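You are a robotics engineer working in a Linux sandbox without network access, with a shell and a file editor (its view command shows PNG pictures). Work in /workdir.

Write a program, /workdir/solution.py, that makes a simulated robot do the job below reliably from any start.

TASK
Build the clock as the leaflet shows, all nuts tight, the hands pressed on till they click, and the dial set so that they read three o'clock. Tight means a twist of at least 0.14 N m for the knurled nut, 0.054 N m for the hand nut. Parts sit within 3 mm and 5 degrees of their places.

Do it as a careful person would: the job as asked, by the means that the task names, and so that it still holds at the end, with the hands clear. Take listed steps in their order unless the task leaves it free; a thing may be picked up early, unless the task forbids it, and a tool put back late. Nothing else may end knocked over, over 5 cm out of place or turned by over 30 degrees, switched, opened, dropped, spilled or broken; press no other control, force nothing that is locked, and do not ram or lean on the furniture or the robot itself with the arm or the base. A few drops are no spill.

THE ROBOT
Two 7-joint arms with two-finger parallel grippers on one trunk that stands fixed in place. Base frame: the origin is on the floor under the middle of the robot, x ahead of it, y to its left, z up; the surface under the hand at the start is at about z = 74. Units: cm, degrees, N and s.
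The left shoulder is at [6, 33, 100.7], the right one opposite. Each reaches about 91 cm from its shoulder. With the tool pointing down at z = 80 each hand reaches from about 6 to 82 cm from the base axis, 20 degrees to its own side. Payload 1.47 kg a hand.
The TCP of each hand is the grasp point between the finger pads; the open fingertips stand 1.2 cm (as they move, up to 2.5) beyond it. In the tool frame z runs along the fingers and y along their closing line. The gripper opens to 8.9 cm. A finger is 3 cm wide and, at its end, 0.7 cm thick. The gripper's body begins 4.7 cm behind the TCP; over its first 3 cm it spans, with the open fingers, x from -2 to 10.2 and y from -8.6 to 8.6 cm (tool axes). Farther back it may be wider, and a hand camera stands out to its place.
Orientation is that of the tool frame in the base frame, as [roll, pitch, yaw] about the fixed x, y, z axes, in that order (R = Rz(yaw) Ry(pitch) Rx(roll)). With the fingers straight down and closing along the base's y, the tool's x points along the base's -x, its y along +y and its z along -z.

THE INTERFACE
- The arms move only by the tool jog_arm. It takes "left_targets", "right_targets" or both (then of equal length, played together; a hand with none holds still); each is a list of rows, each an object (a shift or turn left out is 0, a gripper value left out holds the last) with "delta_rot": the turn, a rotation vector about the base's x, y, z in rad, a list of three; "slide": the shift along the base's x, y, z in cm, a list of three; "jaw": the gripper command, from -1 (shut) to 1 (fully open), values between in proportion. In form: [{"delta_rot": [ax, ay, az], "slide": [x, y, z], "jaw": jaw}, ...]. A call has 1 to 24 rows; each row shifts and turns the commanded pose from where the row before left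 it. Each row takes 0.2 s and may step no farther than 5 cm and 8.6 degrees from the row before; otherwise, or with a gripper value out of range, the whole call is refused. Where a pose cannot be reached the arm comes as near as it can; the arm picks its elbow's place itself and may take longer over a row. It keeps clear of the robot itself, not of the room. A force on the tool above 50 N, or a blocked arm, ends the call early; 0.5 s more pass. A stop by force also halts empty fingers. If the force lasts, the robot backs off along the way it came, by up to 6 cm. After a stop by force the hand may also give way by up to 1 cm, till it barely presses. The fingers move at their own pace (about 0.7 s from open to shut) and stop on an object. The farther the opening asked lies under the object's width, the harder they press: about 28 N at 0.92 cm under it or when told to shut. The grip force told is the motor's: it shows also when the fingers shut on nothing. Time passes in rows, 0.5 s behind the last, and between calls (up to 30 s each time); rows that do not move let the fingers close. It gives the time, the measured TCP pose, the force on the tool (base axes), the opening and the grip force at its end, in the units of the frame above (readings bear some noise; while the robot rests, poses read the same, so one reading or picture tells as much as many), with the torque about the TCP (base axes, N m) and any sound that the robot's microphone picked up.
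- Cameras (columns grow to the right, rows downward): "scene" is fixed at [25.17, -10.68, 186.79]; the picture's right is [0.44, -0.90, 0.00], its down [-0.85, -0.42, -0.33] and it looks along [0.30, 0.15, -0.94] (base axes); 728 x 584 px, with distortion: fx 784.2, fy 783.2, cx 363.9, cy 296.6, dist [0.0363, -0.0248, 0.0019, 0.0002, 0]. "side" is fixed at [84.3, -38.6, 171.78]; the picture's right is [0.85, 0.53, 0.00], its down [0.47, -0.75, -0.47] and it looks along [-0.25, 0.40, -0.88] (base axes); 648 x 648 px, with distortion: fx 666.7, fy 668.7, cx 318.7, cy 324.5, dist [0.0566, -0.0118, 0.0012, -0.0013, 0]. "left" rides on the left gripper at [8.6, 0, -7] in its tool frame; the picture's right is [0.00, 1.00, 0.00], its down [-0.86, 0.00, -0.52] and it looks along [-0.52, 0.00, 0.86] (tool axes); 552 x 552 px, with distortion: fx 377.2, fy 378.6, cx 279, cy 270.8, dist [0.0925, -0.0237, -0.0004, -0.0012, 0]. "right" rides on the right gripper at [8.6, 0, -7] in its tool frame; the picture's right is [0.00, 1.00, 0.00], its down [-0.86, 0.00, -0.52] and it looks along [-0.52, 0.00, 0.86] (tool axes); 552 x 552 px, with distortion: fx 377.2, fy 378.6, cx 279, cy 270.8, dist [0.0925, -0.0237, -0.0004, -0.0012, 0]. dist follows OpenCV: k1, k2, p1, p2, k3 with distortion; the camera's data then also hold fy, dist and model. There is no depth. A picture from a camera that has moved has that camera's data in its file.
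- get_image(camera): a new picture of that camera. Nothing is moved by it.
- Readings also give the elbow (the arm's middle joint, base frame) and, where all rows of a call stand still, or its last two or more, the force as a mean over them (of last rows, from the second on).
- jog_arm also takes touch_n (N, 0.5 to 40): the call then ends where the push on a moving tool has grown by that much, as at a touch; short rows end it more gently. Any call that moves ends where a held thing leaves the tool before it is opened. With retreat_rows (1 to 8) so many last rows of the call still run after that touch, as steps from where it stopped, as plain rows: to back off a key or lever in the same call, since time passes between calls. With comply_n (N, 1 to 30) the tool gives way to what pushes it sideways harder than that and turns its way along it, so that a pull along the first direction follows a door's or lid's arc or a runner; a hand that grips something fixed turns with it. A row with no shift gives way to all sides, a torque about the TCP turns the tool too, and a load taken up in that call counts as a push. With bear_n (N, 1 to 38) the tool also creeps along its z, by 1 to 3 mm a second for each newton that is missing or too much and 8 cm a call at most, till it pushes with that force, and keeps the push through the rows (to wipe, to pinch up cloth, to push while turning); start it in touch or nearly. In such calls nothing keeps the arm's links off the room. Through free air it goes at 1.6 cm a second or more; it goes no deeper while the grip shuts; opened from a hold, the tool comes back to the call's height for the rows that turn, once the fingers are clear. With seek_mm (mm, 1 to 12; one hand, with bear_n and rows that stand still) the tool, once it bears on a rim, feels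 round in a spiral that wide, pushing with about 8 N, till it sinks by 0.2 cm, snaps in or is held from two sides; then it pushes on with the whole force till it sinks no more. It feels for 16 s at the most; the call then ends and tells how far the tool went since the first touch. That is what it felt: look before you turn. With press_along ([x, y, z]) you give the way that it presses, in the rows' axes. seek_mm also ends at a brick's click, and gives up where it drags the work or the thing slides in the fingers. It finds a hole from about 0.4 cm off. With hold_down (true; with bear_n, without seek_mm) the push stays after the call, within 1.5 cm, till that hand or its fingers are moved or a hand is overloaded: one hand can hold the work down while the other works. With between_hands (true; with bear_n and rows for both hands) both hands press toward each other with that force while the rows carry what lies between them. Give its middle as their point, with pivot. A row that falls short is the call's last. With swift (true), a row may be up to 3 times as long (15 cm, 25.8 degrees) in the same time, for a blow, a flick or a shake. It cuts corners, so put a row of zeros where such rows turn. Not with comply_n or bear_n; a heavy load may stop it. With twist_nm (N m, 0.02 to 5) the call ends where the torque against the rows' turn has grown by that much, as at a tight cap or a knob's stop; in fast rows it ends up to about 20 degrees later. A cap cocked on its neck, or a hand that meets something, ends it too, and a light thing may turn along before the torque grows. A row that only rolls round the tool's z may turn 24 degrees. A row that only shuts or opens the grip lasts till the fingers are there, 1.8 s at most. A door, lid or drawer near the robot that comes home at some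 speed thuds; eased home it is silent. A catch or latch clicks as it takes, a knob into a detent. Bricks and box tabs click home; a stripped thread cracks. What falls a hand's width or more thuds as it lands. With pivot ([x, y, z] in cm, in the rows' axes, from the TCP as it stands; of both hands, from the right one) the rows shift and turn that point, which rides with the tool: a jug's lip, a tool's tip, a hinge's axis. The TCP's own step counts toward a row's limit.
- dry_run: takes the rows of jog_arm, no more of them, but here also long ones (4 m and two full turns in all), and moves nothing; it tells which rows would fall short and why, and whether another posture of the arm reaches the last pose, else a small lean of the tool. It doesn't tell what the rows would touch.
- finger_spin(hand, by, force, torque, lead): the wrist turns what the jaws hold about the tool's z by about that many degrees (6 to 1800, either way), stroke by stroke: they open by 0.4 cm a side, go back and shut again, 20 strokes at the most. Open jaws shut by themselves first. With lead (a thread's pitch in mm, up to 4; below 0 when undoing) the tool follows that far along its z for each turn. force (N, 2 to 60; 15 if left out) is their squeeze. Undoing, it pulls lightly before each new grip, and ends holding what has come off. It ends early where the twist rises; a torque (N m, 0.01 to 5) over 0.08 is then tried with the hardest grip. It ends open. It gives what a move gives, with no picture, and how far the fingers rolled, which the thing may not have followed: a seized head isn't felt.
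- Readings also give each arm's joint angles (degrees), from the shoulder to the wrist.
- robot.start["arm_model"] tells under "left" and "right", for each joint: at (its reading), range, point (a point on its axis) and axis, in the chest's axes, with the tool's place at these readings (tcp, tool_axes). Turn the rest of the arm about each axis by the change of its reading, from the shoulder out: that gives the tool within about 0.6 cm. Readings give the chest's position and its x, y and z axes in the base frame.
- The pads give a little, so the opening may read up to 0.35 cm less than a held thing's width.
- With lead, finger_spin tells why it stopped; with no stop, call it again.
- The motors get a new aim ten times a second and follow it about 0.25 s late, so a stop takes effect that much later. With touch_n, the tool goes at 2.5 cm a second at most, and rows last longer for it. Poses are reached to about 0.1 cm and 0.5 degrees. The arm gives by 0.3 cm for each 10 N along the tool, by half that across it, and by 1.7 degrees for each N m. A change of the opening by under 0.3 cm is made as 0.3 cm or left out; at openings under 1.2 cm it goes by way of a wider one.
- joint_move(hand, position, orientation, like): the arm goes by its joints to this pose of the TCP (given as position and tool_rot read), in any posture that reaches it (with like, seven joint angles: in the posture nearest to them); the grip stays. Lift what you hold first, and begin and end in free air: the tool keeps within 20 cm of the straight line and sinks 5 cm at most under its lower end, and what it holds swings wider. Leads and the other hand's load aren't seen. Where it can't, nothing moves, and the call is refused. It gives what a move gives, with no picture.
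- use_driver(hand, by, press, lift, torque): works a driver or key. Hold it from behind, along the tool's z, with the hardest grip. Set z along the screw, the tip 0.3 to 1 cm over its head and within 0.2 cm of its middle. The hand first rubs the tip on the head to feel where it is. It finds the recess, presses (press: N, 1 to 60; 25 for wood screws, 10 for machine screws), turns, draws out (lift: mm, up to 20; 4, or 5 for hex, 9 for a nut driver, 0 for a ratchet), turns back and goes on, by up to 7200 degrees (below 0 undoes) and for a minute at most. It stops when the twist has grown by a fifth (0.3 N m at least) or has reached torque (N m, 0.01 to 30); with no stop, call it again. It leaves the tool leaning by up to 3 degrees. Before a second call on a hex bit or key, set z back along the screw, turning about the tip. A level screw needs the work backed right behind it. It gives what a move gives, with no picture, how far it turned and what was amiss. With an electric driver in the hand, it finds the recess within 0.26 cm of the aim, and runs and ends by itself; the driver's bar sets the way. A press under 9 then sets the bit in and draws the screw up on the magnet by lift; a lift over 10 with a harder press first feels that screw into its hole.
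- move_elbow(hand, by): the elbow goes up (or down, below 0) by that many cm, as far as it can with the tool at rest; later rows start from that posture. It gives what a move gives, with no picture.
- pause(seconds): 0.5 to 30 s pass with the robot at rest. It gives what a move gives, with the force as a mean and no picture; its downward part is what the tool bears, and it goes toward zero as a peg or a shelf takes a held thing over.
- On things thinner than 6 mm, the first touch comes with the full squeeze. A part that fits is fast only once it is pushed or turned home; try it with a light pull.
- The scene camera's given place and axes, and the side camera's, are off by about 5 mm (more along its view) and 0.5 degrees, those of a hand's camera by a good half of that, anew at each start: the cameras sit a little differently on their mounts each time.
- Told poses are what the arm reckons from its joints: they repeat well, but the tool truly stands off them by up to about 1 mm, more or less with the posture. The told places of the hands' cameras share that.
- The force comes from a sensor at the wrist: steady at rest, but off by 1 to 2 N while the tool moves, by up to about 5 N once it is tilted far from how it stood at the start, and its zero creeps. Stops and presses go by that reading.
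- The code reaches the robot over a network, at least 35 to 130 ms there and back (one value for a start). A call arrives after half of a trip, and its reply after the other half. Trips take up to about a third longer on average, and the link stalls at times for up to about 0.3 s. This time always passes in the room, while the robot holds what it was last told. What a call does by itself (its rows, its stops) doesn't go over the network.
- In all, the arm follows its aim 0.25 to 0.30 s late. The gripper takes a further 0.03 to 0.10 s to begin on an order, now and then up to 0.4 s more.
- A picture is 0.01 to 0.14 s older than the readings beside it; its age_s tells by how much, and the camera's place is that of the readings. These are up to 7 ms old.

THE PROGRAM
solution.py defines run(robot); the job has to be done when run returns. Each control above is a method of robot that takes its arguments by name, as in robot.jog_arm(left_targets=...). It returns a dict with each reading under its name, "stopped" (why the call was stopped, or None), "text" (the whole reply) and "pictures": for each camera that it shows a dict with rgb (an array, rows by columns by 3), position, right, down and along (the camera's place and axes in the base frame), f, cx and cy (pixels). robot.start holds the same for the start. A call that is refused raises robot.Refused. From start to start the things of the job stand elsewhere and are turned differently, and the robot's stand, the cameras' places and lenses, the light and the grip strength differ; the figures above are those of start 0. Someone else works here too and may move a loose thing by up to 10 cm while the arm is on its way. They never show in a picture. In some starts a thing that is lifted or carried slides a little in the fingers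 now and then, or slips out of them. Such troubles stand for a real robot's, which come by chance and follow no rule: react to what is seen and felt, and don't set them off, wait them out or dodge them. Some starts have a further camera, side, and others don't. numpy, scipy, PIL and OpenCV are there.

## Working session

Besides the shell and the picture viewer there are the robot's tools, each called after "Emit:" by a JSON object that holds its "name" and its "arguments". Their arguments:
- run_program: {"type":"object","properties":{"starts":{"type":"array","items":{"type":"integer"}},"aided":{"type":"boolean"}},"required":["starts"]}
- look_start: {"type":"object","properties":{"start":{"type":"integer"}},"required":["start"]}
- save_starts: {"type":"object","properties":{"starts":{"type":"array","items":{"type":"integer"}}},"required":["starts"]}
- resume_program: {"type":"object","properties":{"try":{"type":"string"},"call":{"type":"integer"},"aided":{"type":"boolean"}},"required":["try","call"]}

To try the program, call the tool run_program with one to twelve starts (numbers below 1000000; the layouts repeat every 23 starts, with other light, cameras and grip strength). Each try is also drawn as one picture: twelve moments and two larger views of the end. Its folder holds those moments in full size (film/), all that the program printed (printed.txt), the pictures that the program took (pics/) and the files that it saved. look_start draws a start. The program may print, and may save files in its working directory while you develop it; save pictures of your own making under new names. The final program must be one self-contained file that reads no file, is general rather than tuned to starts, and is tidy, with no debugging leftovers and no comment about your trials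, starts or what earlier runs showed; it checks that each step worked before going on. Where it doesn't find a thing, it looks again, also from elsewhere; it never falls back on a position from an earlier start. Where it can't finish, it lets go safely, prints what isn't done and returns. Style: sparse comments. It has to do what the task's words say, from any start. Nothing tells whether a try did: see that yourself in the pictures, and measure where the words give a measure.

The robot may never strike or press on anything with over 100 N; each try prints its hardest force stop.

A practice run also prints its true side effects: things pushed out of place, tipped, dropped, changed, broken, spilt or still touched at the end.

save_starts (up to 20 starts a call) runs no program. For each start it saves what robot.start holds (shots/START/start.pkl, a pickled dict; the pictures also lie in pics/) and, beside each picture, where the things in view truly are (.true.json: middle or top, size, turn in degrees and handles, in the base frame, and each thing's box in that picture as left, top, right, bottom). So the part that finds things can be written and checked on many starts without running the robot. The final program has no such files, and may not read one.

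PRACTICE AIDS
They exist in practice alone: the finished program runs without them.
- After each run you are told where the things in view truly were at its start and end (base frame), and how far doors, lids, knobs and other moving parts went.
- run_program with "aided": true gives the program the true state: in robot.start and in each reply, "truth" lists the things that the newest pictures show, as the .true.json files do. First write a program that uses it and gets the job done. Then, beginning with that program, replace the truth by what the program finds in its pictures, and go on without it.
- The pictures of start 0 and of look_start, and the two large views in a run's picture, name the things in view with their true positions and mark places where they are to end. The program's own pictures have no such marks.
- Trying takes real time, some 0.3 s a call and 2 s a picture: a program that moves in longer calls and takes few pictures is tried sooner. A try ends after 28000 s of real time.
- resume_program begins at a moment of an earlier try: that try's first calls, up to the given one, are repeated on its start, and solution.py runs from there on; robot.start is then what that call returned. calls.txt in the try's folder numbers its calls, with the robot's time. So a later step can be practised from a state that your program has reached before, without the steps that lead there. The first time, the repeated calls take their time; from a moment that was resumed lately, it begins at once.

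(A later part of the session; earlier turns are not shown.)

```bash
cd /workdir/dev/src; cat d_find.py e_arm.py
```

```text
# ---------------------------------------------------------------- finding things

BOARD_TOP, REST_TOP = TABLE + 1.0, TABLE + 1.4
LARGE = ("plinth", "board", "front plate", "chapter ring")
HUBS = ("barrel", "centre wheel", "copper wheel", "escape wheel", "anchor")
LIKELY = 0.22
CELL_XS, CELL_YS = np.arange(26.0, 100), np.arange(-66.0, 70)
CELLS = grid(CELL_XS, CELL_YS)


@dataclass(eq=False)
class Thing:
    kind: str
    pose: np.ndarray
    score: float = 1.0
    astray: bool = False    # lying on the clock, at whatever height

    @property
    def shape(self):
        return SHAPES[self.kind]

    @property
    def middle(self):
        return apply(self.pose, self.shape.middle)

    def credit(self):
        """The score, less for an attitude in which things seldom lie."""
        return self.score - np.interp(tilt(self.pose), (20, 90, 150), (0, 0.02, 0.1))

    def cloud(self):
        return apply(self.pose, self.shape.cloud)

    def pieces(self):
        """The cloud in convex pieces."""
        if self.kind != "chapter ring":
            return [self.cloud()]
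        bearings = np.degrees(np.arctan2(self.shape.cloud[:, 1], self.shape.cloud[:, 0]))
        return [self.cloud()[np.abs(wrap(bearings - middle)) < 18] for middle in range(0, 360, 30)]

    def resembles(self, other):
        return (self.kind == other.kind and np.linalg.norm(self.middle - other.middle) < 1.5
                and abs(tilt(self.pose) - tilt(other.pose)) < 30)

    def covers(self, cells, margin=0.0):
        """Which table cells lie under the thing's outline."""
        hull = ConvexHull(self.cloud()[:, :2]).equations
        return (cells @ hull[:, :2].T + hull[:, 2]).max(1) < margin


def cell_index(points):
    cells = np.round(points[..., :2] - CELLS[0]).astype(int)
    return tuple(np.moveaxis(np.clip(cells, 0, (len(CELL_XS) - 1, len(CELL_YS) - 1)), -1, 0))


def height_map(cloud):
    heights = np.full((len(CELL_XS), len(CELL_YS)), TABLE, np.float32)
    np.maximum.at(heights, cell_index(cloud), cloud[:, 2])
    return heights


def resting_attitudes(shape):
    """The ways in which the shape can lie on a flat top, other than upright."""
    ups = -ConvexHull(shape.cloud).equations[:, :3]
    if not shape.period:
        ups = np.c_[np.hypot(ups[:, 0], ups[:, 1]), np.zeros(len(ups)), ups[:, 2]]
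    steady = []
    for up in ups[(np.abs(ups[:, 2]) if shape.reversible else ups[:, 2]) < 0.97]:
        if any(up @ other > np.cos(np.radians(25)) for other in steady):
            continue
        heights = (shape.cloud - shape.middle) @ up
        support = (shape.cloud - shape.middle - np.outer(heights, up))[heights < heights.min() + 0.04]
        outward = spokes(24) @ Rotation.align_vectors([Z], [up])[0].as_matrix()
        if np.ptp(support, axis=0).max() > 0.8 and (support @ outward.T).max(0).min() > -0.2:
            steady.append(up)
    return [frame(rotation=Rotation.align_vectors([Z], [up])[0].as_matrix()) for up in steady]


def laid(shape, attitude, yaws):
    """Poses at these yaws with the shape's middle over the origin and its lowest point at height 0."""
    x, y, _ = apply(attitude, shape.middle)
    rest = shift(-x, -y, -apply(attitude, shape.cloud)[:, 2].min()) @ attitude
    return np.array([turn(Z, yaw) @ rest for yaw in yaws])


def material_share(views, points, colour, grain):
    total, count = np.zeros(len(points)), np.zeros(len(points))
    for view in views:
        shares, seen = view.shares_at(points, view.level_for(points.mean(0), grain))
        total += shares[:, colour] * seen
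        count += seen
    return total / np.maximum(count, 1)


def best_yaw(shape, pose, views, yaws, grain):
    poses = np.array([pose @ turn(Z, yaw) for yaw in yaws])
    return poses[agreement(shape, poses, views, grain).argmax()]


def dial_yaw(pose, views):
    """Turns the ring's pose till the holes match and its y axis points at the red twelve."""
    shape = SHAPES["chapter ring"]
    pose = best_yaw(shape, pose, windows(shape, pose, views), np.arange(0, 180, 1.0), 0.12)
    numeral = np.pad(grid(span(-0.5, 0.5, 0.1), span(4.1, 4.9, 0.1)), ((0, 0), (0, 1)), constant_values=0.3)

    def redness(candidate):
        colours = np.log(np.vstack([view.colours_at(apply(candidate, numeral)) for view in views]) + 8.0)
        return np.mean(colours[:, 0] - colours[:, 1]) if len(colours) else -np.inf

    return max((pose, pose @ turn(Z, 180)), key=redness)


def windows(shape, pose, views):
    """The thing's surroundings in the pictures of the one hand that sees it best: two hands disagree a little."""
    radius = np.linalg.norm(shape.cloud - shape.middle, axis=1).max() + 1.0
    parts = [part for view in views if (part := view.window(apply(pose, shape.middle), radius))]
    sides = [[part for part in parts if part.side == side] for side in ("left", "right")]
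    return max(sides, key=lambda side: sum(np.count_nonzero(part.clear) for part in side))


def grains_for(kind, pose, views, slack):
    scale = max(v.lens[0, 0] / np.linalg.norm(v.pose[:3, 3] - pose[:3, 3]) for v in views)
    finest = max(0.1 if kind in HUBS[:4] else 0.05, 0.75 / scale)
    coarsest = max(2 * finest, SHAPES[kind].grain * min(1.0, 1.5 * slack))
    return [grain for grain in (0.7, 0.4, 0.2, 0.1, 0.05) if finest <= grain <= coarsest]


def tops_under(kind, point, large):
    """The heights on which a thing at this place may be resting."""
    tops = [TABLE, REST_TOP] if kind in LARGE[2:] else [TABLE]
    for thing in large:
        if thing.kind == "board" and kind not in LARGE[:2]:
            margin = max(1.0, SHAPES[kind].radius)
            if thing.covers(point[None, :2], -margin)[0]:
                return [BOARD_TOP]
            if thing.covers(point[None, :2], 0.7)[0]:
                tops.append(BOARD_TOP)
    return tops


def settle(kind, pose, views, tops, slack=1.0):
    """The best fit near a rough pose, resting on one of the tops (None: at any height); level if that fits."""
    shape = SHAPES[kind]
    views = windows(shape, pose, views)
    if not views:
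        return Thing(kind, pose, 0.0)
    grains, reach = grains_for(kind, pose, views, slack), 1.5 * shape.grain * slack
    spin = np.degrees(reach / shape.radius) if shape.period else 0
    leaning, level, benefit = [], [], 0.08 if kind == "bell" else 0.02 + 0.04 / shape.radius
    for top in tops:
        rise = 2 * reach if top is None else 0
        if kind not in LARGE[:2]:
            axes = frame(apply(pose, shape.middle), pose[:3, :3])
            along = reach * np.hypot(pose[0, :3], pose[1, :3]).round(1) + rise * np.abs(pose[2, :3])
            spread = (*along, 9 * slack, 9 * slack, spin if tilt(pose) < 30 or not spin else 15 * slack)
            leaning.append(Thing(kind, *fit(shape, pose, views, spread, grains, axes, top, 0.002)))
        if tilt(pose) < 20:
            upright = frame(apply(pose, shape.middle)) @ turn(Z, heading(pose)) @ frame(-shape.middle)
            level.append(Thing(kind, *fit(shape, upright, views, (reach, reach, rise, 0, 0, spin), grains, top=top)))
    return max(level + leaning, key=lambda thing: thing.score + benefit * (thing in level))


def flipped(shape, pose):
    """The pose end for end, with the wheel where it was."""
    return pose @ shift(z=shape.middle[2] - 0.15) @ turn(Y, 180) @ shift(z=0.15 - shape.middle[2])


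def identify(kind, pose, views, tops):
    """Fits a rough pose, trying the turns that a rough search may have confused."""
    shape = SHAPES[kind]
    if kind == "plinth":
        pose = best_yaw(shape, settle(kind, pose, views, tops).pose, views, (0, 180), 0.2)
        return settle(kind, pose, views, tops, 0.2)
    if kind == "chapter ring":
        return settle(kind, dial_yaw(settle(kind, pose, views, tops).pose, views), views, tops, 0.3)
    poses = [pose, flipped(shape, pose)] if tilt(pose) > 30 and kind in HUBS else [pose]
    if shape.period and kind not in LARGE:
        poses = [best_yaw(shape, p, views, range(0, 360, 3), shape.grain) for p in poses]
    return max((settle(kind, p, views, tops) for p in poses), key=Thing.credit)


def search(kind, views, large, cells=CELLS, toppled=False, keep=3, heights=None):
    """The likeliest poses of a kind of thing over these cells, best first.

    It rests beside or on the large things, or else at about the given heights.
    """
    shape = SHAPES[kind]
    if toppled:
        attitudes = np.vstack([laid(shape, a, range(0, 360, 18)) for a in resting_attitudes(shape)])
    else:
        step = 360 if kind == "chapter ring" else 130 * shape.grain / shape.radius if kind in LARGE else 15
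        attitudes = laid(shape, np.eye(4), np.arange(0, shape.period or 1, step))
    lift = np.mean(attitudes[:, 2, :3] @ shape.middle + attitudes[:, 2, 3])
    radius = {"chapter ring": 4.7, "plinth": 5, "board": 6, "front plate": 1.8}.get(kind)
    probes = np.vstack([spokes(6) * (radius or 0.7), spokes(6, 0.5) * (radius or 0.8 * shape.radius)])
    feet = footholds(kind, large, cells) if heights is None else np.c_[cells, heights]
    if len(feet):
        share = material_share(views, (feet[:, None] + probes + lift * Z).reshape(-1, 3), shape.colour, 0.5)
        feet = feet[share.reshape(-1, 2, 6).mean(2).max(1) > (0.5 if kind in LARGE else 0.08)]
    if not len(feet):
        return []
    count = round(0.65 / shape.grain)
    within = (np.arange(count) + 0.5) / count - 0.5
    feet = (feet[:, None] + np.c_[grid(within, within), np.zeros(count ** 2)]).reshape(-1, 3)
    scores = np.zeros((len(feet), len(attitudes)))
    for part in np.array_split(np.arange(len(feet)), scores.size // 20000 + 1):
        poses = np.repeat(attitudes[None], len(part), 0)
        poses[:, :, :3, 3] += feet[part, None]
        scores[part] = agreement(shape, poses.reshape(-1, 4, 4), views, shape.grain, True).reshape(len(part), -1)
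    found, peaks = [], scores.max(1)
    while len(found) < keep and peaks.max() > max(0.1, 0.4 * scores.max()):
        i = peaks.argmax()
        peaks[np.linalg.norm(feet - feet[i], axis=1) < 1.3 + 0.2 * shape.radius] = 0
        pose = frame(feet[i]) @ attitudes[scores[i].argmax()]
        found.append(identify(kind, pose, views, tops_under(kind, feet[i], large) if heights is None else [None]))
    return sorted(found, key=Thing.credit, reverse=True)


def footholds(kind, large, cells):
    """Where a kind of thing may rest: on the table or the board, but not under another large thing."""
    for thing in large:
        if thing.kind not in ("board", kind):
            cells = cells[~thing.covers(cells, -0.7)]
    heights = np.full(len(cells), TABLE + 0.7 if kind in LARGE[2:] else TABLE)
    for thing in large:
        if thing.kind == "board" != kind:
            heights[thing.covers(cells)] = BOARD_TOP
    return np.c_[cells, heights]


def assign(kinds, candidates):
    """One candidate for each kind, no two at one spot, with the best sum of scores."""
    spots = []
    for thing in sorted(candidates, key=Thing.credit, reverse=True):
        near = [spot for spot in spots if np.linalg.norm((spot[0].middle - thing.middle)[:2])
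                < (1.4 if max(tilt(thing.pose), tilt(spot[0].pose)) < 30 else 2.4)]
        if near:
            near[0].append(thing)
        else:
            spots.append([thing])
    best = [[next((t for t in spot if t.kind == kind), None) for spot in spots] for kind in kinds]
    gains = np.array([[max(0, t.credit() - LIKELY) ** 2 if t else 0 for t in row] for row in best])
    pairs = zip(*linear_sum_assignment(gains.reshape(len(kinds), len(spots)), maximize=True))
    return [best[row][column] for row, column in pairs if gains[row, column] > 0]


def take_stock(kinds, views, clock, doubts):
    """The board and those of the listed parts that the pictures show beside the clock.

    doubts are things that did not stand a closer look; the same kind at the same place counts for less.
    """
    def finds(kind, *where, **how):
        things = search(kind, views, large, *where, **how)
        for thing in things:
            thing.score -= 0.12 * sum(thing.resembles(doubt) for doubt in doubts)
        return sorted(things, key=Thing.credit, reverse=True)

    large = clock[:1]
    for kind in LARGE[1:]:
        if kind == "board" or kind in kinds:
            large += [thing for thing in finds(kind, keep=2)[:1] if thing.score > 0.3]
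    ground = Ground(views, large + clock[1:])
    # Small parts lie among bare or known cells; what looks like one on a box or on print does not.
    crowded = (ground.heights > 0).reshape(len(CELL_XS), -1).astype(np.float32)
    cells = CELLS[(ground.heights < 5) & (cv2.blur(crowded, (9, 9)).ravel() < 0.6)]
    small = [kind for kind in kinds if kind not in LARGE]
    candidates = [thing for kind in dict.fromkeys(small) for thing in finds(kind, cells, keep=3 + small.count(kind))]
    sure = [thing for thing in assign(small, candidates) if thing.score > 0.42]
    for thing in sure:
        cells = cells[cKDTree(thing.cloud()[:, :2]).query(cells)[0] > 0.9]
    for kind in dict.fromkeys(small):
        if sum(thing.kind == kind for thing in sure) < small.count(kind):
            candidates += finds(kind, cells, toppled=True)
    return large[1:] + assign(small, candidates)


def search_astray(kind, views, clock, doubts):
    """A part of this kind that lies somewhere on the clock, or None."""
    heights = cv2.morphologyEx(height_map(np.vstack([thing.cloud() for thing in clock])), cv2.MORPH_OPEN, np.ones((3, 3)))
    if kind in LARGE:
        heights = cv2.dilate(heights, np.ones((9, 9)))
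    cells = CELLS[clock[0].covers(CELLS, 1.0)]
    found = [thing for toppled in (False, True)[:1 + (kind not in LARGE)]
             for thing in search(kind, views, [], cells, toppled, 5, heights[cell_index(cells)])
             if not any(thing.resembles(other) for other in clock + doubts)]
    best = max(found, key=Thing.credit, default=None)
    return Thing(kind, best.pose, best.score, True) if best and best.credit() > 0.3 else None


def fit_clock(pose, fitted, view, load=None):
    """The plinth's pose near a known one, from those edges of it and of the parts on it that are in sight."""
    shape = Shape(BRASS, SHAPES["plinth"].middle, SHAPES["plinth"].radius)
    if load:
        view = view.without(apply(view.tool, piece) for piece in load.pieces())
    uncovered = view
    for thing in fitted[::-1] + [Thing("plinth", np.eye(4))]:
        if thing.kind in LARGE + ("knurled nut",):
            edges = thing.shape.edges.copy()
            edges[:, :12] = (edges[:, :12].reshape(-1, 3) @ thing.pose[:3, :3].T).reshape(-1, 12)
            edges[:, :3] += thing.pose[:3, 3]
            edges[:, 13] *= 1 if thing.kind in LARGE else 0.3
            u, v = view.indices(apply(pose, edges[:, :3]), 0)
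            shape.edges = np.vstack([shape.edges, edges[uncovered.clear[v, u] > 0]])
        uncovered = uncovered.without(apply(pose, piece) for piece in thing.pieces())
    start = shift(z=TABLE - pose[2, 3]) @ pose
    if not len(shape.edges):
        return Thing("plinth", start, 0.0)
    return Thing("plinth", *fit(shape, start, [view], (0.2, 0.2, 0.06, 0, 0, 1.0), (0.2, 0.1, 0.05), trust=0.006))


class Ground:
    """Which table cells are bare, and how high it stands on those that no known thing explains."""

    def __init__(self, views, things):
        cells = grid(*(np.arange(axis[0], axis[-1] + 1, 0.5) for axis in (CELL_XS, CELL_YS)))
        floor = np.c_[cells, np.full(len(cells), TABLE + 0.3)]
        known = np.vstack([thing.cloud() for thing in things] + [np.zeros((0, 3))])
        sighted, bare, strange, blue = np.zeros((4, len(cells)), bool)
        for view in views:
            shares, seen = view.shares_at(floor, 1)
            explained = np.zeros(view.rgb.shape[:2], np.uint8)
            explained[tuple(view.indices(known, 0)[::-1])] = 1
            explained = cv2.dilate(explained, np.ones((11, 11), np.uint8))
            sighted |= seen
            bare |= seen & (shares[:, GREEN] > 0.5)
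            strange |= seen & (explained[tuple(view.indices(floor, 0)[::-1])] == 0)
            blue |= seen & (shares[:, BLUE] > 0.5)
        size = 2 * len(CELL_XS), 2 * len(CELL_YS)
        taken = cv2.morphologyEx((strange & ~bare).reshape(size).astype(np.uint8), cv2.MORPH_OPEN, np.ones((2, 2)))
        # Blue patches are taken to be a box that goes on out of sight, other bulky ones a leaning card.
        box = cv2.morphologyEx(taken * blue.reshape(size), cv2.MORPH_OPEN, np.ones((6, 6)))
        for _ in range(12):
            box = cv2.dilate(box, np.ones((3, 3))) * ~bare.reshape(size) * (taken | ~sighted.reshape(size))
        taken |= box
        bulky = cv2.morphologyEx(taken, cv2.MORPH_OPEN, np.ones((15, 15))) | box
        run = np.zeros(size)
        for row in range(1, len(run)):
            run[row] = (run[row - 1] + 0.5) * bulky[row]
        heights = np.where(box, 11, np.clip(1.8 * run, REST_TOP - TABLE, 27)) * taken
        self.heights, self.bare = heights[::2, ::2].ravel(), bare.reshape(size)[::2, ::2].ravel()
        low = (taken > bulky).ravel()
        tops = np.c_[CELLS, TABLE + self.heights][bulky[::2, ::2].ravel() > 0]
        posts = tops[(tops[:, :2] % 2 == 0).all(1)]
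        sides = [posts[posts[:, 2] > z] * (X + Y) + z * Z for z in TABLE + np.arange(2, 26, 3)]
        self.cloud = np.vstack([np.c_[cells[low], np.full(low.sum(), REST_TOP)], tops, *sides])


# ---------------------------------------------------------------- the arms

CRUISE = 97.0


class Setback(Exception):
    """A step went wrong in a way that a new look and a new try may mend."""


class Arm:
    """One arm: its reach, its moves, its gripper and its camera."""

    def __init__(self, robot, side):
        self.robot, self.side, self.reply = robot, side, robot.start
        model = robot.start["arm_model"][side]
        chest = frame(robot.start["chest position"], np.array(robot.start["chest axes"]).T)
        self.zero, self.limits = np.radians(model["at"]), np.radians(model["range"])
        self.points, axes = apply(chest, model["point"]), np.array(model["axis"]) @ chest[:3, :3].T
        self.axes = axes / np.linalg.norm(axes, axis=1, keepdims=True)
        self.tool = chest @ frame(model["tcp"], np.array(model["tool_axes"]).T)
        self.shoulder = self.points[1, :2]
        self.home = self.lookout(42, 43 if side == "left" else -47)
        self.pose = self.measured()
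        self.mount, self.green, self.held = None, None, None

    @staticmethod
    def lookout(x, y, z=110):
        """The pose that has the camera at this place, looking straight down."""
        pose = aimed(0, 31)
        return frame(np.array([x, y, z]) - apply(pose, CAMERA[:3, 3])) @ pose

    def chain(self, angles):
        """For rows of joint angles: the tool's poses, and each joint's point and axis."""
        links, points, axes = np.tile(np.eye(4), (len(angles), 1, 1)), [], []
        for point, axis, change in zip(self.points, self.axes, (angles - self.zero).T):
            points.append(links[:, :3, :3] @ point + links[:, :3, 3])
            axes.append(links[:, :3, :3] @ axis)
            joint = np.tile(np.eye(4), (len(angles), 1, 1))
            joint[:, :3, :3] = Rotation.from_rotvec(np.outer(change, axis)).as_matrix()
            joint[:, :3, 3] = point - joint[:, :3, :3] @ point
            links = links @ joint
        return links @ self.tool, np.stack(points, 1), np.stack(axes, 1)

    def reach(self, poses):
        """For each pose: whether it is reached with the elbow straight up, the joint angles, and the wrist."""
        poses, moving = np.array(poses), [0, 1, 3, 4, 5]
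        angles = np.tile([0, 0.2, 0, 1.7, 0, 1.2, 0], (len(poses), 1))
        x, y = (poses[:, :2, 3] - self.shoulder).T
        angles[:, 0] = np.arctan2(y, x) * np.sign(self.axes[0, 2])
        for _ in range(30):
            tools, points, axes = self.chain(angles)
            along, axes, levers = tools[:, None, :3, 2], axes[:, moving], tools[:, None, :3, 3] - points[:, moving]
            error = np.c_[(poses - tools)[:, :3, 3] / 30, (poses - tools)[:, :3, 2]]
            if np.abs(error).max() < 1e-4:
                break
            slope = np.concatenate([np.cross(axes, levers) / 30, np.cross(axes, along)], 2)
            step = np.linalg.solve(slope @ slope.transpose(0, 2, 1) + 3e-4 * np.eye(5), slope @ error[..., None])[..., 0]
            angles[:, moving] += step / np.maximum(1, np.abs(step).max(1, keepdims=True) / 0.4)
        roll = tools[:, :3, :3].transpose(0, 2, 1) @ poses[:, :3, :3]
        angles[:, 6] = np.arctan2(roll[:, 1, 0], roll[:, 0, 0]) * np.sign(self.axes[6] @ self.tool[:3, 2])
        within = ((angles > self.limits[:, 0] + 0.1) & (angles < self.limits[:, 1] - 0.1)).all(1)
        return within & (np.abs(error).max(1) < 1e-3) & (angles[:, 3] > 0.5), np.degrees(angles), points[:, 4]

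    def first_reached(self, poses):
        return next((pose for pose, reached in zip(poses, self.reach(poses)[0]) if reached), None)

    def read(self, name):
        return self.reply[f"{self.side}_{name}"]

    def measured(self):
        return frame(self.read("position"), Rotation.from_euler("xyz", self.read("tool_rot"), degrees=True).as_matrix())

    def command(self, control, aim=None, **arguments):
        """Makes a call and tells why it stopped, if it did. A pose that was reached is known better than it reads."""
        try:
            self.reply = getattr(self.robot, control)(**arguments)
        except self.robot.Refused as refusal:
            raise Setback(f"the {self.side} arm refused a move: {refusal}") from None
        self.pose = self.measured()
        if aim is not None and apart(aim, self.pose) < 0.2 and np.linalg.norm(rotation_between(aim, self.pose)) < 0.012:
            self.pose = aim
        stopped = self.reply["stopped"]
        if self.held and (self.read("opening") < self.held.grip.width / 2 or "left the tool" in str(stopped)):
            kind, self.held = self.held.kind, None
            raise Setback(f"the {kind} slipped out of the fingers")
        return stopped

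    def jog(self, rows, aim=None, **options):
        for part in np.array_split(rows, (len(rows) + 23) // 24):
            if stopped := self.command("jog_arm", aim, **{f"{self.side}_targets": list(part)}, **options):
                return stopped
        return None

    def glide(self, *poses, step=3.0, opening=None, **options):
        """Goes straight through the poses, easing in and out, and tells why it stopped, if it did."""
        rows = []
        for last, pose in zip((self.pose, *poses), poses):
            slide, spin = pose[:3, 3] - last[:3, 3], rotation_between(last, pose)
            count = int(1.4 * max(np.linalg.norm(slide) / step, np.degrees(np.linalg.norm(spin)) / 8)) + 1
            rows += [jog_row(slide * share, spin * share) for share in easing(count)]
        if opening is not None:
            rows[0]["jaw"] = jaw(opening)
        return self.jog(rows + [{}], poses[-1], **options)

    def follow(self, path):
        """Goes along closely spaced poses, one to a row; tells whether it got to the last."""
        if apart(self.pose, path[0]) > 0.5:
            self.go(path[0], step=2.0)
        rows = [jog_row(b[:3, 3] - a[:3, 3], rotation_between(a, b)) for a, b in zip([self.pose, *path[1:]], path[1:])]
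        if stopped := self.jog(rows + [{}], path[-1]):
            raise Setback(f"the {self.side} arm did not get through: {stopped}")
        return apart(self.pose, path[-1]) < 1 and np.linalg.norm(rotation_between(self.pose, path[-1])) < 0.05

    def go(self, *poses, **options):
        if stopped := self.glide(*poses, **options):
            raise Setback(f"the {self.side} arm did not get through: {stopped}")

    def way_up(self, pose):
        """Two poses: straight up from this one as far as the arm goes, then at cruising height."""
        rises = np.arange(CRUISE - pose[2, 3], 0, -1.5)
        high = self.first_reached([shift(z=rise) @ pose for rise in (*rises, 0)])
        inward = self.shoulder - pose[:2, 3]
        distance = np.linalg.norm(inward)
        over = self.first_reached([shift(*inward * max(0, 1 - limit / distance), max(0, CRUISE - pose[2, 3])) @ pose
                                   for limit in range(64, 30, -4)])
        return [pose if high is None else high] + ([] if over is None else [over])

    def rise(self):
        way = self.way_up(self.pose)
        if apart(way[-1], self.pose) > 1.5:
            self.go(*way)

    def swing(self, pose):
        reached, angles, _ = self.reach([pose])
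        if not reached[0]:
            raise Setback(f"the {self.side} arm cannot reach a pose")
        orientation = Rotation.from_matrix(pose[:3, :3]).as_euler("xyz", degrees=True)
        if stopped := self.command("joint_move", pose, hand=self.side, position=pose[:3, 3].tolist(),
                                   orientation=orientation.tolist(), like=angles[0].tolist()):
            raise Setback(f"the {self.side} arm did not get through: {stopped}")

    def travel(self, pose, **options):
        """Goes to a pose by way of the cruising height."""
        self.rise()
        way = self.way_up(pose)
        self.swing(way[-1])
        self.go(*way[-2::-1], pose, **options)

    def park(self):
        if apart(self.pose, self.home) > 1:
            self.rise()
            self.swing(self.home)

    def grip(self, opening):
        self.jog([{"jaw": jaw(opening)}], self.pose)
        return self.read("opening")

    def picture(self):
        return self.robot.get_image(camera=self.side)["pictures"][self.side]

    def view(self, picture):
        return View(picture, self.mount, self.green, self.read("opening"), self.side)

    def look(self):
        view = self.view(self.picture())
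        self.pose = view.tool
        return view


def jaw(opening):
    return float(np.clip(2 * opening / OPEN - 1, -1, 1))


def jog_row(slide, spin=np.zeros(3)):
    return {"slide": np.array(slide, float).tolist(), "delta_rot": np.array(spin, float).tolist()}


def easing(count):
    """The shares of a way for so many rows, small at both ends."""
    shares = np.sin(np.pi * (np.arange(count) + 1) / (count + 1)) ** 0.5
    return shares / shares.sum()
```

```bash
cd /workdir/dev/src; cat f_plan.py; sed -n 1,250p g_job.py
```

```text
# ---------------------------------------------------------------- grasps

@dataclass
class Grip:
    """Where the fingers take a part: on a band of its round wall, from low to high above its foot."""
    width: float
    low: float
    high: float
    steepest: float = 0     # the lean of the tool with which the part may still be fitted
    facing: float = None    # the side of the part that should be turned to the camera
    offset: float = 0       # from the part's axis, along the closing line

    @property
    def opening(self):
        return self.width + 1.5


GRIPS = {
    "barrel": Grip(1.2, 2.7, 4.2, 10), "centre wheel": Grip(1.2, 2.7, 4.2, 10),
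    "copper wheel": Grip(1.2, 2.8, 4.2, 10), "escape wheel": Grip(1.2, 3.15, 4.2, 10),
    "anchor": Grip(1.2, 3.15, 4.2, 10, facing=-90), "front plate": Grip(1.4, 0.6, 1.7, 10, facing=90),
    "knurled nut": Grip(2.17, 0.25, 1.2), "hand nut": Grip(1.65, 0.25, 1.05), "bell": Grip(4.74, 0.1, 0.5, 10),
    "chapter ring": Grip(2.59, -0.4, 0.3, 30, offset=4.52),
    "hour hand": Grip(1.42, 0.35, 1.0, facing=0), "minute hand": Grip(1.42, 0.35, 1.0, facing=90),
}
# Where a toppled part may be taken at any pitch, only to be turned: width, height, distance from the axis, bearing.
WAISTS = {
    "barrel": [(5.65, 0.43)], "centre wheel": [(4.65, 1.8)], "copper wheel": [(4.0, 2.25)], "escape wheel": [(3.3, 2.77)],
    "anchor": [(1.2, 1.2), (0.5, 2.8, 1.7, -36.4), (0.5, 2.8, 1.7, -143.6)], "bell": [(4.74, 0.3)],
    "knurled nut": [(2.17, 0.6)], "hand nut": [(1.65, 0.55)], "hour hand": [(1.42, 0.55)], "minute hand": [(1.42, 0.55)],
}
PITCHES = (0, 10, -10, 20, -20, 30, -30, 40, -40, 50, -50, 60, 70)
LOOK_BACK, LIFT = 11.0, 3.0


@dataclass(eq=False)
class Load(Thing):
    """A part in the fingers, with its pose in the tool's frame."""
    grip: Grip = None
    origin: np.ndarray = None   # the tool's pose where the part was taken
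    gauged: np.ndarray = None   # its pose when the view was taken
    view: View = None

    @property
    def pitch(self):
        return np.degrees(np.arctan2(self.pose[0, 2], -self.pose[2, 2]))


def azimuths(thing, step):
    uphill = np.degrees(np.arctan2(thing.pose[2, 1], thing.pose[2, 0])) if tilt(thing.pose) > 25 else 0
    return uphill + np.arange(0, 360, step)


def grasps(thing):
    """The tool's poses in the part's frame, with their pitch against its axis and a small cost for each."""
    grip, shape = GRIPS[thing.kind], thing.shape
    low = max(grip.low, TABLE + 0.06 - thing.pose[2, 3]) if tilt(thing.pose) < 5 else grip.low
    poses, pitches, costs = [], [], []
    for pitch in PITCHES:
        # The finger's lowest corner stays at the band's foot, and the pad still covers the band's upper half.
        angle, band = np.radians(abs(pitch)), 0.65 * (grip.high - low)
        behind = min(1.58, band * (np.cos(angle) - 0.55) / np.sin(angle)) if pitch else 0
        side = np.sign(pitch)
        finger = shift(-side * behind, 0, low) @ aimed(0, pitch) @ shift(side * 1.58, 0, -tip(grip.width))
        for azimuth in azimuths(thing, 15):
            away = 0 if grip.facing is None else abs(wrap(azimuth - grip.facing, shape.period)) / shape.period
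            for offset in {grip.offset, -grip.offset}:
                poses.append(turn(Z, azimuth) @ shift(y=offset) @ finger)
                pitches.append(pitch)
                costs.append(1.5 * away + 1.5 * (pitch > 60))
    return grip, np.array(poses), np.array(pitches), np.array(costs)


def waist_grasps(thing, width, height, distance=0, bearing=None):
    """Like grasps, but from all round one of the part's waists, wherever the part itself is not in the way."""
    shape = thing.shape
    bearings = azimuths(thing, 20 if shape.period else 180) if bearing is None else (bearing, bearing + 180)
    waist = frame(apply(turn(Z, bearing or 0), (distance, 0, height)))
    pads = [(0, 0.9), (0, 0.5), (0.95, 0.45), (-0.95, 0.45)]
    rows = [(waist @ turn(Z, azimuth) @ aimed(0, pitch) @ shift(aside, 0, depth - tip(width)), pitch, 2 + abs(aside) - depth)
            for azimuth in bearings for pitch in range(-170, 181, 10) if abs(pitch) > 30 for aside, depth in pads]
    poses, pitches, costs = (np.array(column) for column in zip(*rows))
    x, y, z = np.moveaxis((shape.cloud - poses[:, None, :3, 3]) @ poses[:, :3, :3], -1, 0)
    blocked = (z < -3.8) | (np.abs(x) < 1.8) & (np.abs(y) > width / 2 + 0.16) & (z < tip(width) + 0.2)
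    free = ~blocked.any(1)
    return Grip(width, height - 0.15, height + 0.15), poses[free], pitches[free], costs[free]


def steadiness(kind):
    """The lean from which a part that is let go still falls onto its foot."""
    return 7 if kind in HUBS[1:] else 35


def righting_cost(kind, lean):
    """The trouble that is left after a part is let go at this lean."""
    return 2 * lean / steadiness(kind) if lean <= steadiness(kind) else 10 + lean / 12


def fallen(kind, pose):
    """Where a part is likely to lie after it is let go just over the table."""
    shape = SHAPES[kind]
    if tilt(pose) <= steadiness(kind):
        return shift(*pose[:2, 3], TABLE) @ turn(Z, heading(pose))
    return pose


def swept_boxes(closed, opened):
    """One half of the gripper as it shuts, with a margin round its body."""
    fingers = np.stack([finger_boxes(closed)[:4, 0], finger_boxes(opened)[:4, 1]], 1)
    fingers[0, 1, 2] = tip(closed)
    return np.vstack([fingers, BODY_BOXES + [[-0.6], [0.6]]])


def lowest_point(tool, boxes):
    return apply(tool, corners_of(np.vstack([boxes, boxes * [1, -1, 1]])))[..., 2].min()


def clearance(tool, wrist, boxes, cloud):
    """How near the gripper comes to the cloud or the table; below 0.1 is too near."""
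    lowest = lowest_point(tool, boxes)
    if lowest < TABLE + 0.03 or wrist[2] < TABLE + 7.5:
        return 0.0
    cloud = cloud[cloud[:, 2] > lowest - 0.07]
    if (np.sum((cloud - wrist) ** 2, 1) < 7 ** 2).any():
        return 0.0
    points = apply(inverse(tool), cloud)
    points[:, 1] = np.abs(points[:, 1])
    points = points[(points < (13, 8.5, 4)).all(1) & (points[:, 0] > -8)]
    outside = np.maximum(np.maximum(boxes[:, :1] - points, points - boxes[:, 1:]), 0)
    return float(np.sqrt(np.min(np.sum(outside ** 2, 2), initial=2.25)))


def tool_costs(arm, other, tools, beside, boxes, cloud):
    """How awkward each tool pose is; infinite unless it and the poses beside it are reached and free."""
    costs = np.full(len(tools), np.inf)
    if not len(tools):
        return costs
    reached, angles, wrists = arm.reach(np.vstack([tools, *beside]))
    reached = reached.reshape(-1, len(tools)).all(0)
    reached &= np.linalg.norm(tools[:, :2, 3] - other.home[:2, 3], axis=1) > 23
    elbows = angles[:, 3].reshape(-1, len(tools)).min(0)
    for i in np.flatnonzero(reached):
        gap = clearance(tools[i], wrists[i], boxes, cloud)
        if gap > 0.1:
            costs[i] = 4 * (1 - gap / 1.5) ** 3 + (angles[i, 6] / 160) ** 4 + max(0, 50 - elbows[i]) / 20
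    return costs


def low_path(arm, goal, cloud):
    """Poses that take the load to the goal just clear of the cloud, so that it cannot fall far; or None."""
    start, load = arm.pose, arm.held
    heights = np.maximum(cv2.dilate(height_map(cloud), np.ones((5, 5))), TABLE + 1.2) + 1.2
    boxes = np.vstack([finger_boxes(load.grip.width), BODY_BOXES])
    body = np.vstack([load.cloud()[::3]] + [at_height(grid(span(x0, x1, 2), span(y0, y1, 2)), z)
                                            for (x0, y0, _), (x1, y1, z) in boxes])
    yaw = wrap(np.degrees(np.arctan2(goal[1, 1], goal[0, 1]) - np.arctan2(start[1, 1], start[0, 1])))
    rest = rotation_between(start, turn(Z, -yaw) @ goal)
    for swing in (yaw, yaw - np.copysign(360, yaw)):
        count = int(1.3 * max(apart(start, goal) / 3.5, np.hypot(swing, np.degrees(np.linalg.norm(rest))) / 8)) + 2
        shares = np.cumsum(np.r_[0, easing(count)])
        path = np.array([turn(Z, swing * share) @ frame(rotation=Rotation.from_rotvec(rest * share).as_matrix()) @ start
                         for share in shares])
        path[:, :3, 3] = (start[:3, 3] + np.outer(shares, goal[:3, 3] - start[:3, 3])) * (1, 1, 0)
        points = body @ path[:, :3, :3].transpose(0, 2, 1) + path[:, None, :3, 3]
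        needed = (heights[cell_index(points)] - points[..., 2]).max(1)
        needed[[0, -1]] = np.maximum(needed[[0, -1]], (start[2, 3], goal[2, 3]))
        rows = np.arange(count + 1)
        path[:, 2, 3] = (needed - 1.5 * np.maximum(0, np.abs(rows - rows[:, None]) - 1)).max(1)
        reached, angles, _ = arm.reach(path)
        if reached.all() and np.abs(np.diff(angles, axis=0)).max() < 30:
            return path
    return None


# ---------------------------------------------------------------- the job

@dataclass
class Step:
    """A part's place on the plinth. Heights are those of its foot."""
    kind: str
    at: tuple
    entry: float        # just over its pin
    rest: float         # where it stops when it is put on
    seat: float = None  # where it ends after screwing or pressing
    lead: float = 0
    torque: float = 0

    def __post_init__(self):
        self.seat = self.seat or self.rest


@dataclass
class Plan:
    cost: float
    thing: Thing
    arm: Arm
    grip: Grip
    hold: np.ndarray    # the tool's pose in the part's frame
    direct: bool        # whether the part can be fitted with this hold

    @property
    def tool(self):
        return self.thing.pose @ self.hold

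    def load(self):
        return Load(self.thing.kind, inverse(self.hold), grip=self.grip, origin=self.tool)


def nut_step(at, stud_top):
    return Step("knurled nut", at, stud_top, stud_top - 0.63, stud_top - 1.22, 1.0, 0.22)


STEPS = [Step(kind, at, 11.5 if at == CENTRE_PIN else 6.6, 2.5) for kind, at in PINS.items()] + [
    Step("front plate", CENTRE_PIN, 11.5, 6.8),
    nut_step(PILLARS[0], 8.4), nut_step(PILLARS[1], 8.4),
    Step("bell", BELL_PILLAR, 6.3, 4.6), nut_step(BELL_PILLAR, 7.65),
    Step("chapter ring", CENTRE_PIN, 8.5, 8.0),
    Step("hour hand", CENTRE_PIN, 11.5, 8.7, 8.5), Step("minute hand", CENTRE_PIN, 11.5, 9.7, 9.5),
    Step("hand nut", CENTRE_PIN, 11.5, 11.05, 10.55, 0.8, 0.11),
]
POINTERS = ("anchor", "hour hand", "minute hand")
OVER_PINS = 12.7
SEEN = 0.22


class Workshop:
    """What is where on the table, and the plans that follow from it."""

    def __init__(self, robot):
        self.arms = [Arm(robot, side) for side in ("left", "right")]
        self.todo = list(STEPS)
        self.plinth = self.ground = None
        self.loose, self.fitted, self.doubts, self.misses = [], [], [], []
        self.handled = set()

    def other(self, arm):
        return self.arms[arm is self.arms[0]]

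    def built(self):
        return [Thing(thing.kind, self.plinth.pose @ thing.pose) for thing in self.fitted]

    def large(self):
        return [self.plinth] + [thing for thing in self.loose if thing.kind in LARGE]

    def obstacles(self, near=None, but=None):
        things = [self.plinth, *self.built(), *(thing for thing in self.loose if thing is not but)]
        cloud = np.vstack([self.ground.cloud] + [thing.cloud() for thing in things])
        return cloud if near is None else cloud[np.linalg.norm(cloud[:, :2] - near[:2], axis=1) < 34]

    def goal(self, step, height, yaw=0):
        return self.plinth.pose @ shift(*step.at, height) @ turn(Z, yaw)

    # -------- looking

    def survey(self, variant):
        """Looks at the whole table from above with both hands, each time from slightly other places."""
        near, far, inner = ((42, 73, 9), (37, 66, 3), (48, 71, 15))[variant % 3]
        for arm in sorted(self.arms, key=lambda arm: -abs(arm.pose[1, 3])):
            arm.park()
        views = []
        for arm in self.arms:
            arm.grip(OPEN)
            ys = np.linspace(arm.home[1, 3], np.sign(arm.home[1, 3]) * inner, 3)
            pictures = [arm.picture()]
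            for x, y in [(near, y) for y in ys[1:]] + [(far, y) for y in ys[::-1]]:
                arm.swing(arm.lookout(x, y))
                pictures.append(arm.picture())
            arm.swing(arm.home)
            if arm.mount is None:
                arm.green = table_colour(pictures)
                mount, score = camera_mount(pictures, arm.green)
                arm.mount = mount if score > 0.5 else CAMERA
            views += [arm.view(picture) for picture in pictures]
        self.find_plinth(views)
        clock = [self.plinth] + self.built()
        self.loose = take_stock([step.kind for step in self.todo], views, clock, self.doubts)
        self.ground = Ground(views, clock + self.loose)

    def find_plinth(self, views):
        poses = [thing.pose for thing in search("plinth", views, [], keep=2)[:1]]
        if self.fitted:
            poses = [pose @ turn(Z, 180 * (pose[:3, 0] @ self.plinth.pose[:3, 0] < 0)) for pose in poses]
            poses.append(self.plinth.pose)
        fits = [fit_clock(pose, self.fitted, min(views, key=lambda view: apart(view.pose, pose))) for pose in poses]
        if not fits or max(thing.score for thing in fits) < SEEN:
            raise Setback("the plinth is not to be seen")
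        self.plinth = max(fits, key=Thing.credit)

    def track_plinth(self, view, load=None):
        found = fit_clock(self.plinth.pose, self.fitted, view, load)
        if found.score < SEEN:
            raise Setback("the plinth is not where it was")
        self.plinth = found

    def track(self, thing, views):
        """Measures a loose part anew and tells whether it lies as before."""
        kind, toppled = thing.kind, tilt(thing.pose) > 25
        tops = [None] if thing.astray else tops_under(kind, thing.middle, self.large())
        found = settle(kind, thing.pose, views, tops, 0.6)
        if toppled and len(views) == 1:
            found = max(found, identify(kind, found.pose, views, tops), key=Thing.credit)
        last = windows(thing.shape, found.pose, views[-1:])
        score = min(found.score, 1.6 * agreement(thing.shape, found.pose[None], last, 0.1)[0])
        least = 0.27 if toppled or thing.astray or len(views) > 1 else 0.4
        if score < least - 0.06 * min(2, sum(thing.resembles(doubt) for doubt in self.doubts)):
            self.doubts.append(thing)
            raise Setback(f"the {kind} is not where it was seen")
        shifted = np.linalg.norm(found.middle - thing.middle)
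        turned = np.degrees(np.linalg.norm(rotation_between(thing.pose, found.pose)))
        thing.pose, thing.score = found.pose, found.score
        return shifted < 1.0 and turned < 10

    def search_clock(self, step):
        """Looks closely for a part that has come to lie somewhere on the clock."""
        arm = min(self.arms, key=lambda arm: np.linalg.norm(arm.shoulder - self.plinth.pose[:2, 3]))
        self.other(arm).park()
        views = []
        for x, y, _ in apply(self.plinth.pose, [(-8, 3, 0), (0, -6, 0), (8, 3, 0)]):
            arm.swing(arm.lookout(min(x, 72), y, 106))
            views.append(arm.look())
            self.track_plinth(views[-1])
        if found := search_astray(step.kind, views, [self.plinth] + self.built(), self.doubts):
            self.loose.append(found)

    def inspect(self, view, step, yaw, height):
        """How the part sits in its place, in the plinth's frame; None if it is not to be seen there."""
        shape, goal = SHAPES[step.kind], self.goal(step, height, yaw)
        views = windows(shape, goal, [view])
        if not views:
            return None
        if step.kind in POINTERS:
            goal = best_yaw(shape, goal, views, np.arange(-180, 180, 2), 0.1)
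        spread = (0.1, 0.1, 0.1, 0, 0, shape.period and 2)
        pose, score = fit(shape, goal, views, spread, grains_for(step.kind, goal, views, 0.6))
        least = {"chapter ring": 0.45, "centre wheel": 0.12}.get(step.kind, SEEN + 0.1 * (step.kind in POINTERS))
        return Thing(step.kind, inverse(self.plinth.pose) @ pose, score) if score > least else None

    # -------- planning

    def fitting_costs(self, arm, step, tools):
        grip, axis = GRIPS[step.kind], self.goal(step, 0)[:3, 3]
        cloud = self.obstacles(axis)
        cloud = cloud[np.linalg.norm(cloud[:, :2] - axis[:2], axis=1) > 0.85]
        beside = [shift(z=OVER_PINS - step.seat) @ tools]
        costs = tool_costs(arm, self.other(arm), tools, beside, swept_boxes(grip.width, grip.width + 0.9), cloud)
        cameras = (tools @ CAMERA)[:, :2, 3]
        return costs + np.linalg.norm(cameras - self.plinth.pose[:2, 3], axis=1) / 12

    def picking_costs(self, arm, thing, grip, holds):
        tools = thing.pose @ holds
        leans = np.degrees(np.arccos(np.clip(-tools[:, 2, 2], -1, 1)))
        costs, use = np.full(len(holds), np.inf), leans < 62
        beside = [tools[use] @ shift(z=-LOOK_BACK), shift(z=LIFT) @ tools[use]]
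        costs[use] = tool_costs(arm, self.other(arm), tools[use], beside, swept_boxes(grip.width, grip.opening),
                                self.obstacles(thing.middle, but=thing))
        for miss in self.misses:
            costs += 4 * ((np.linalg.norm(tools[:, :3, 3] - miss[:3, 3], axis=1) < 1.5)
                          & (np.sum(tools[:, :3, :3] * miss[:3, :3], axis=(1, 2)) > 2.8))
        return costs + leans / 30 + 0.2 * (apart(arm.pose, arm.home) < 1)

    def direct_costs(self, arm, step, holds, pitches):
        """The cost of fitting the part with each hold."""
        period = SHAPES[step.kind].period
        costs, use = np.full(len(holds), np.inf), np.abs(pitches) <= GRIPS[step.kind].steepest
        for yaw in range(0, 360, period or 360):
            costs[use] = np.minimum(costs[use], self.fitting_costs(arm, step, self.goal(step, step.seat, yaw) @ holds[use]))
        if not period:
            costs = np.array([costs[pitches == pitch].min() for pitch in pitches])
        return costs + np.abs(pitches) / 8

    def plan_pick(self, thing, step):
        """A grasp that also fits the part if there is one, else one that puts it down in a better way; or None."""
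        families = [grasps(thing)]
        if tilt(thing.pose) > 25:
            families += [waist_grasps(thing, *waist) for waist in WAISTS.get(thing.kind, [])]
        plans = []
        for arm in self.arms:
            for grip, holds, pitches, costs in families:
                costs = costs + self.picking_costs(arm, thing, grip, holds)
                if grip is GRIPS[thing.kind]:
                    direct = costs + self.direct_costs(arm, step, holds, pitches)
                    plans.append(Plan(direct.min(), thing, arm, grip, holds[direct.argmin()], True))
                for pitch in set(pitches):
                    lean = min(abs(wrap(pitch - np.clip(pitch, -35, 62))), abs(wrap(pitch - 62)))
                    staged = np.where(pitches == pitch, costs, np.inf) + abs(pitch) / 30 + righting_cost(thing.kind, lean)
                    plans.append(Plan(staged.min() + (14 if grip.offset else 7), thing, arm, grip, holds[staged.argmin()], False))
        for plan in sorted(plans, key=lambda plan: plan.cost):
            if np.isfinite(plan.cost) and (plan.direct or self.plan_rest(plan.arm, step, plan.load(), thing) is not None):
                return plan
        return None

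    def plan_fit(self, arm, step):
        """The yaw on the plinth at which the held part is best put on, or None."""
        grip, load = GRIPS[step.kind], arm.held
        if load.grip is not grip or abs(load.pitch) > grip.steepest + 4:
            return None
        yaws = np.arange(0, 360, load.shape.period or 10)
        tools = np.array([self.goal(step, step.seat, yaw) for yaw in yaws]) @ inverse(load.pose)
        costs = self.fitting_costs(arm, step, tools) - 0.2 * tools[:, :3, 0] @ arm.pose[:3, 0]
        return yaws[costs.argmin()] if np.isfinite(costs.min()) else None

    def plan_rest(self, arm, step, load, but=None):
        """The tool's pose for putting a held part on the bare table, as upright as may be and in easy reach; or None."""
        cloud, target = self.obstacles(but=but), self.goal(step, 0)[:2, 3]
        bare = self.ground.bare.reshape(len(CELL_XS), -1) & (height_map(cloud) == TABLE)
        room = cv2.distanceTransform(np.pad(bare, 1).astype(np.uint8), cv2.DIST_L2, 3)[1:-1, 1:-1]
        fitter = min(self.arms, key=lambda arm: np.linalg.norm(arm.shoulder - target))
        cells = CELLS[(room.ravel() > 2) & (CELLS % 3 == 0).all(1) & (np.abs(CELLS[:, 1]) < 45)]
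        distances = np.linalg.norm(cells - fitter.shoulder, axis=1)
        awkward = np.maximum(0, np.abs(distances - 47) - 10) / 4 + np.linalg.norm(cells - target, axis=1) / 40
        boxes, options = swept_boxes(load.grip.width, load.grip.opening), []
        for lean in (np.clip(load.pitch, -52, 74), 0, 30, 45, 55, 62, 70, -20, -28, -35, -42):
            part = aimed(0, lean) @ load.pose
            foot = apply(part, load.shape.cloud)[:, 2].min()
            fall = max(0, foot - lowest_point(aimed(0, lean), boxes) + 0.12)
            base = shift(*-apply(part, load.shape.middle)[:2], TABLE + fall - foot) @ aimed(0, lean)
            options.append((righting_cost(load.kind, tilt(part)) + 4 * fall, base))
        for trouble, base in sorted(options, key=lambda option: option[0]):
            tools = np.tile([turn(Z, yaw) @ base for yaw in range(0, 360, 30)], (len(cells), 1, 1))
            tools[:, :2, 3] += np.repeat(cells, 12, 0)
            outline = apply(load.pose, load.shape.cloud[::len(load.shape.cloud) // 60 + 1])
            margins = room[cell_index(outline @ tools[:, :3, :3].transpose(0, 2, 1) + tools[:, None, :3, 3])].min(1)
```

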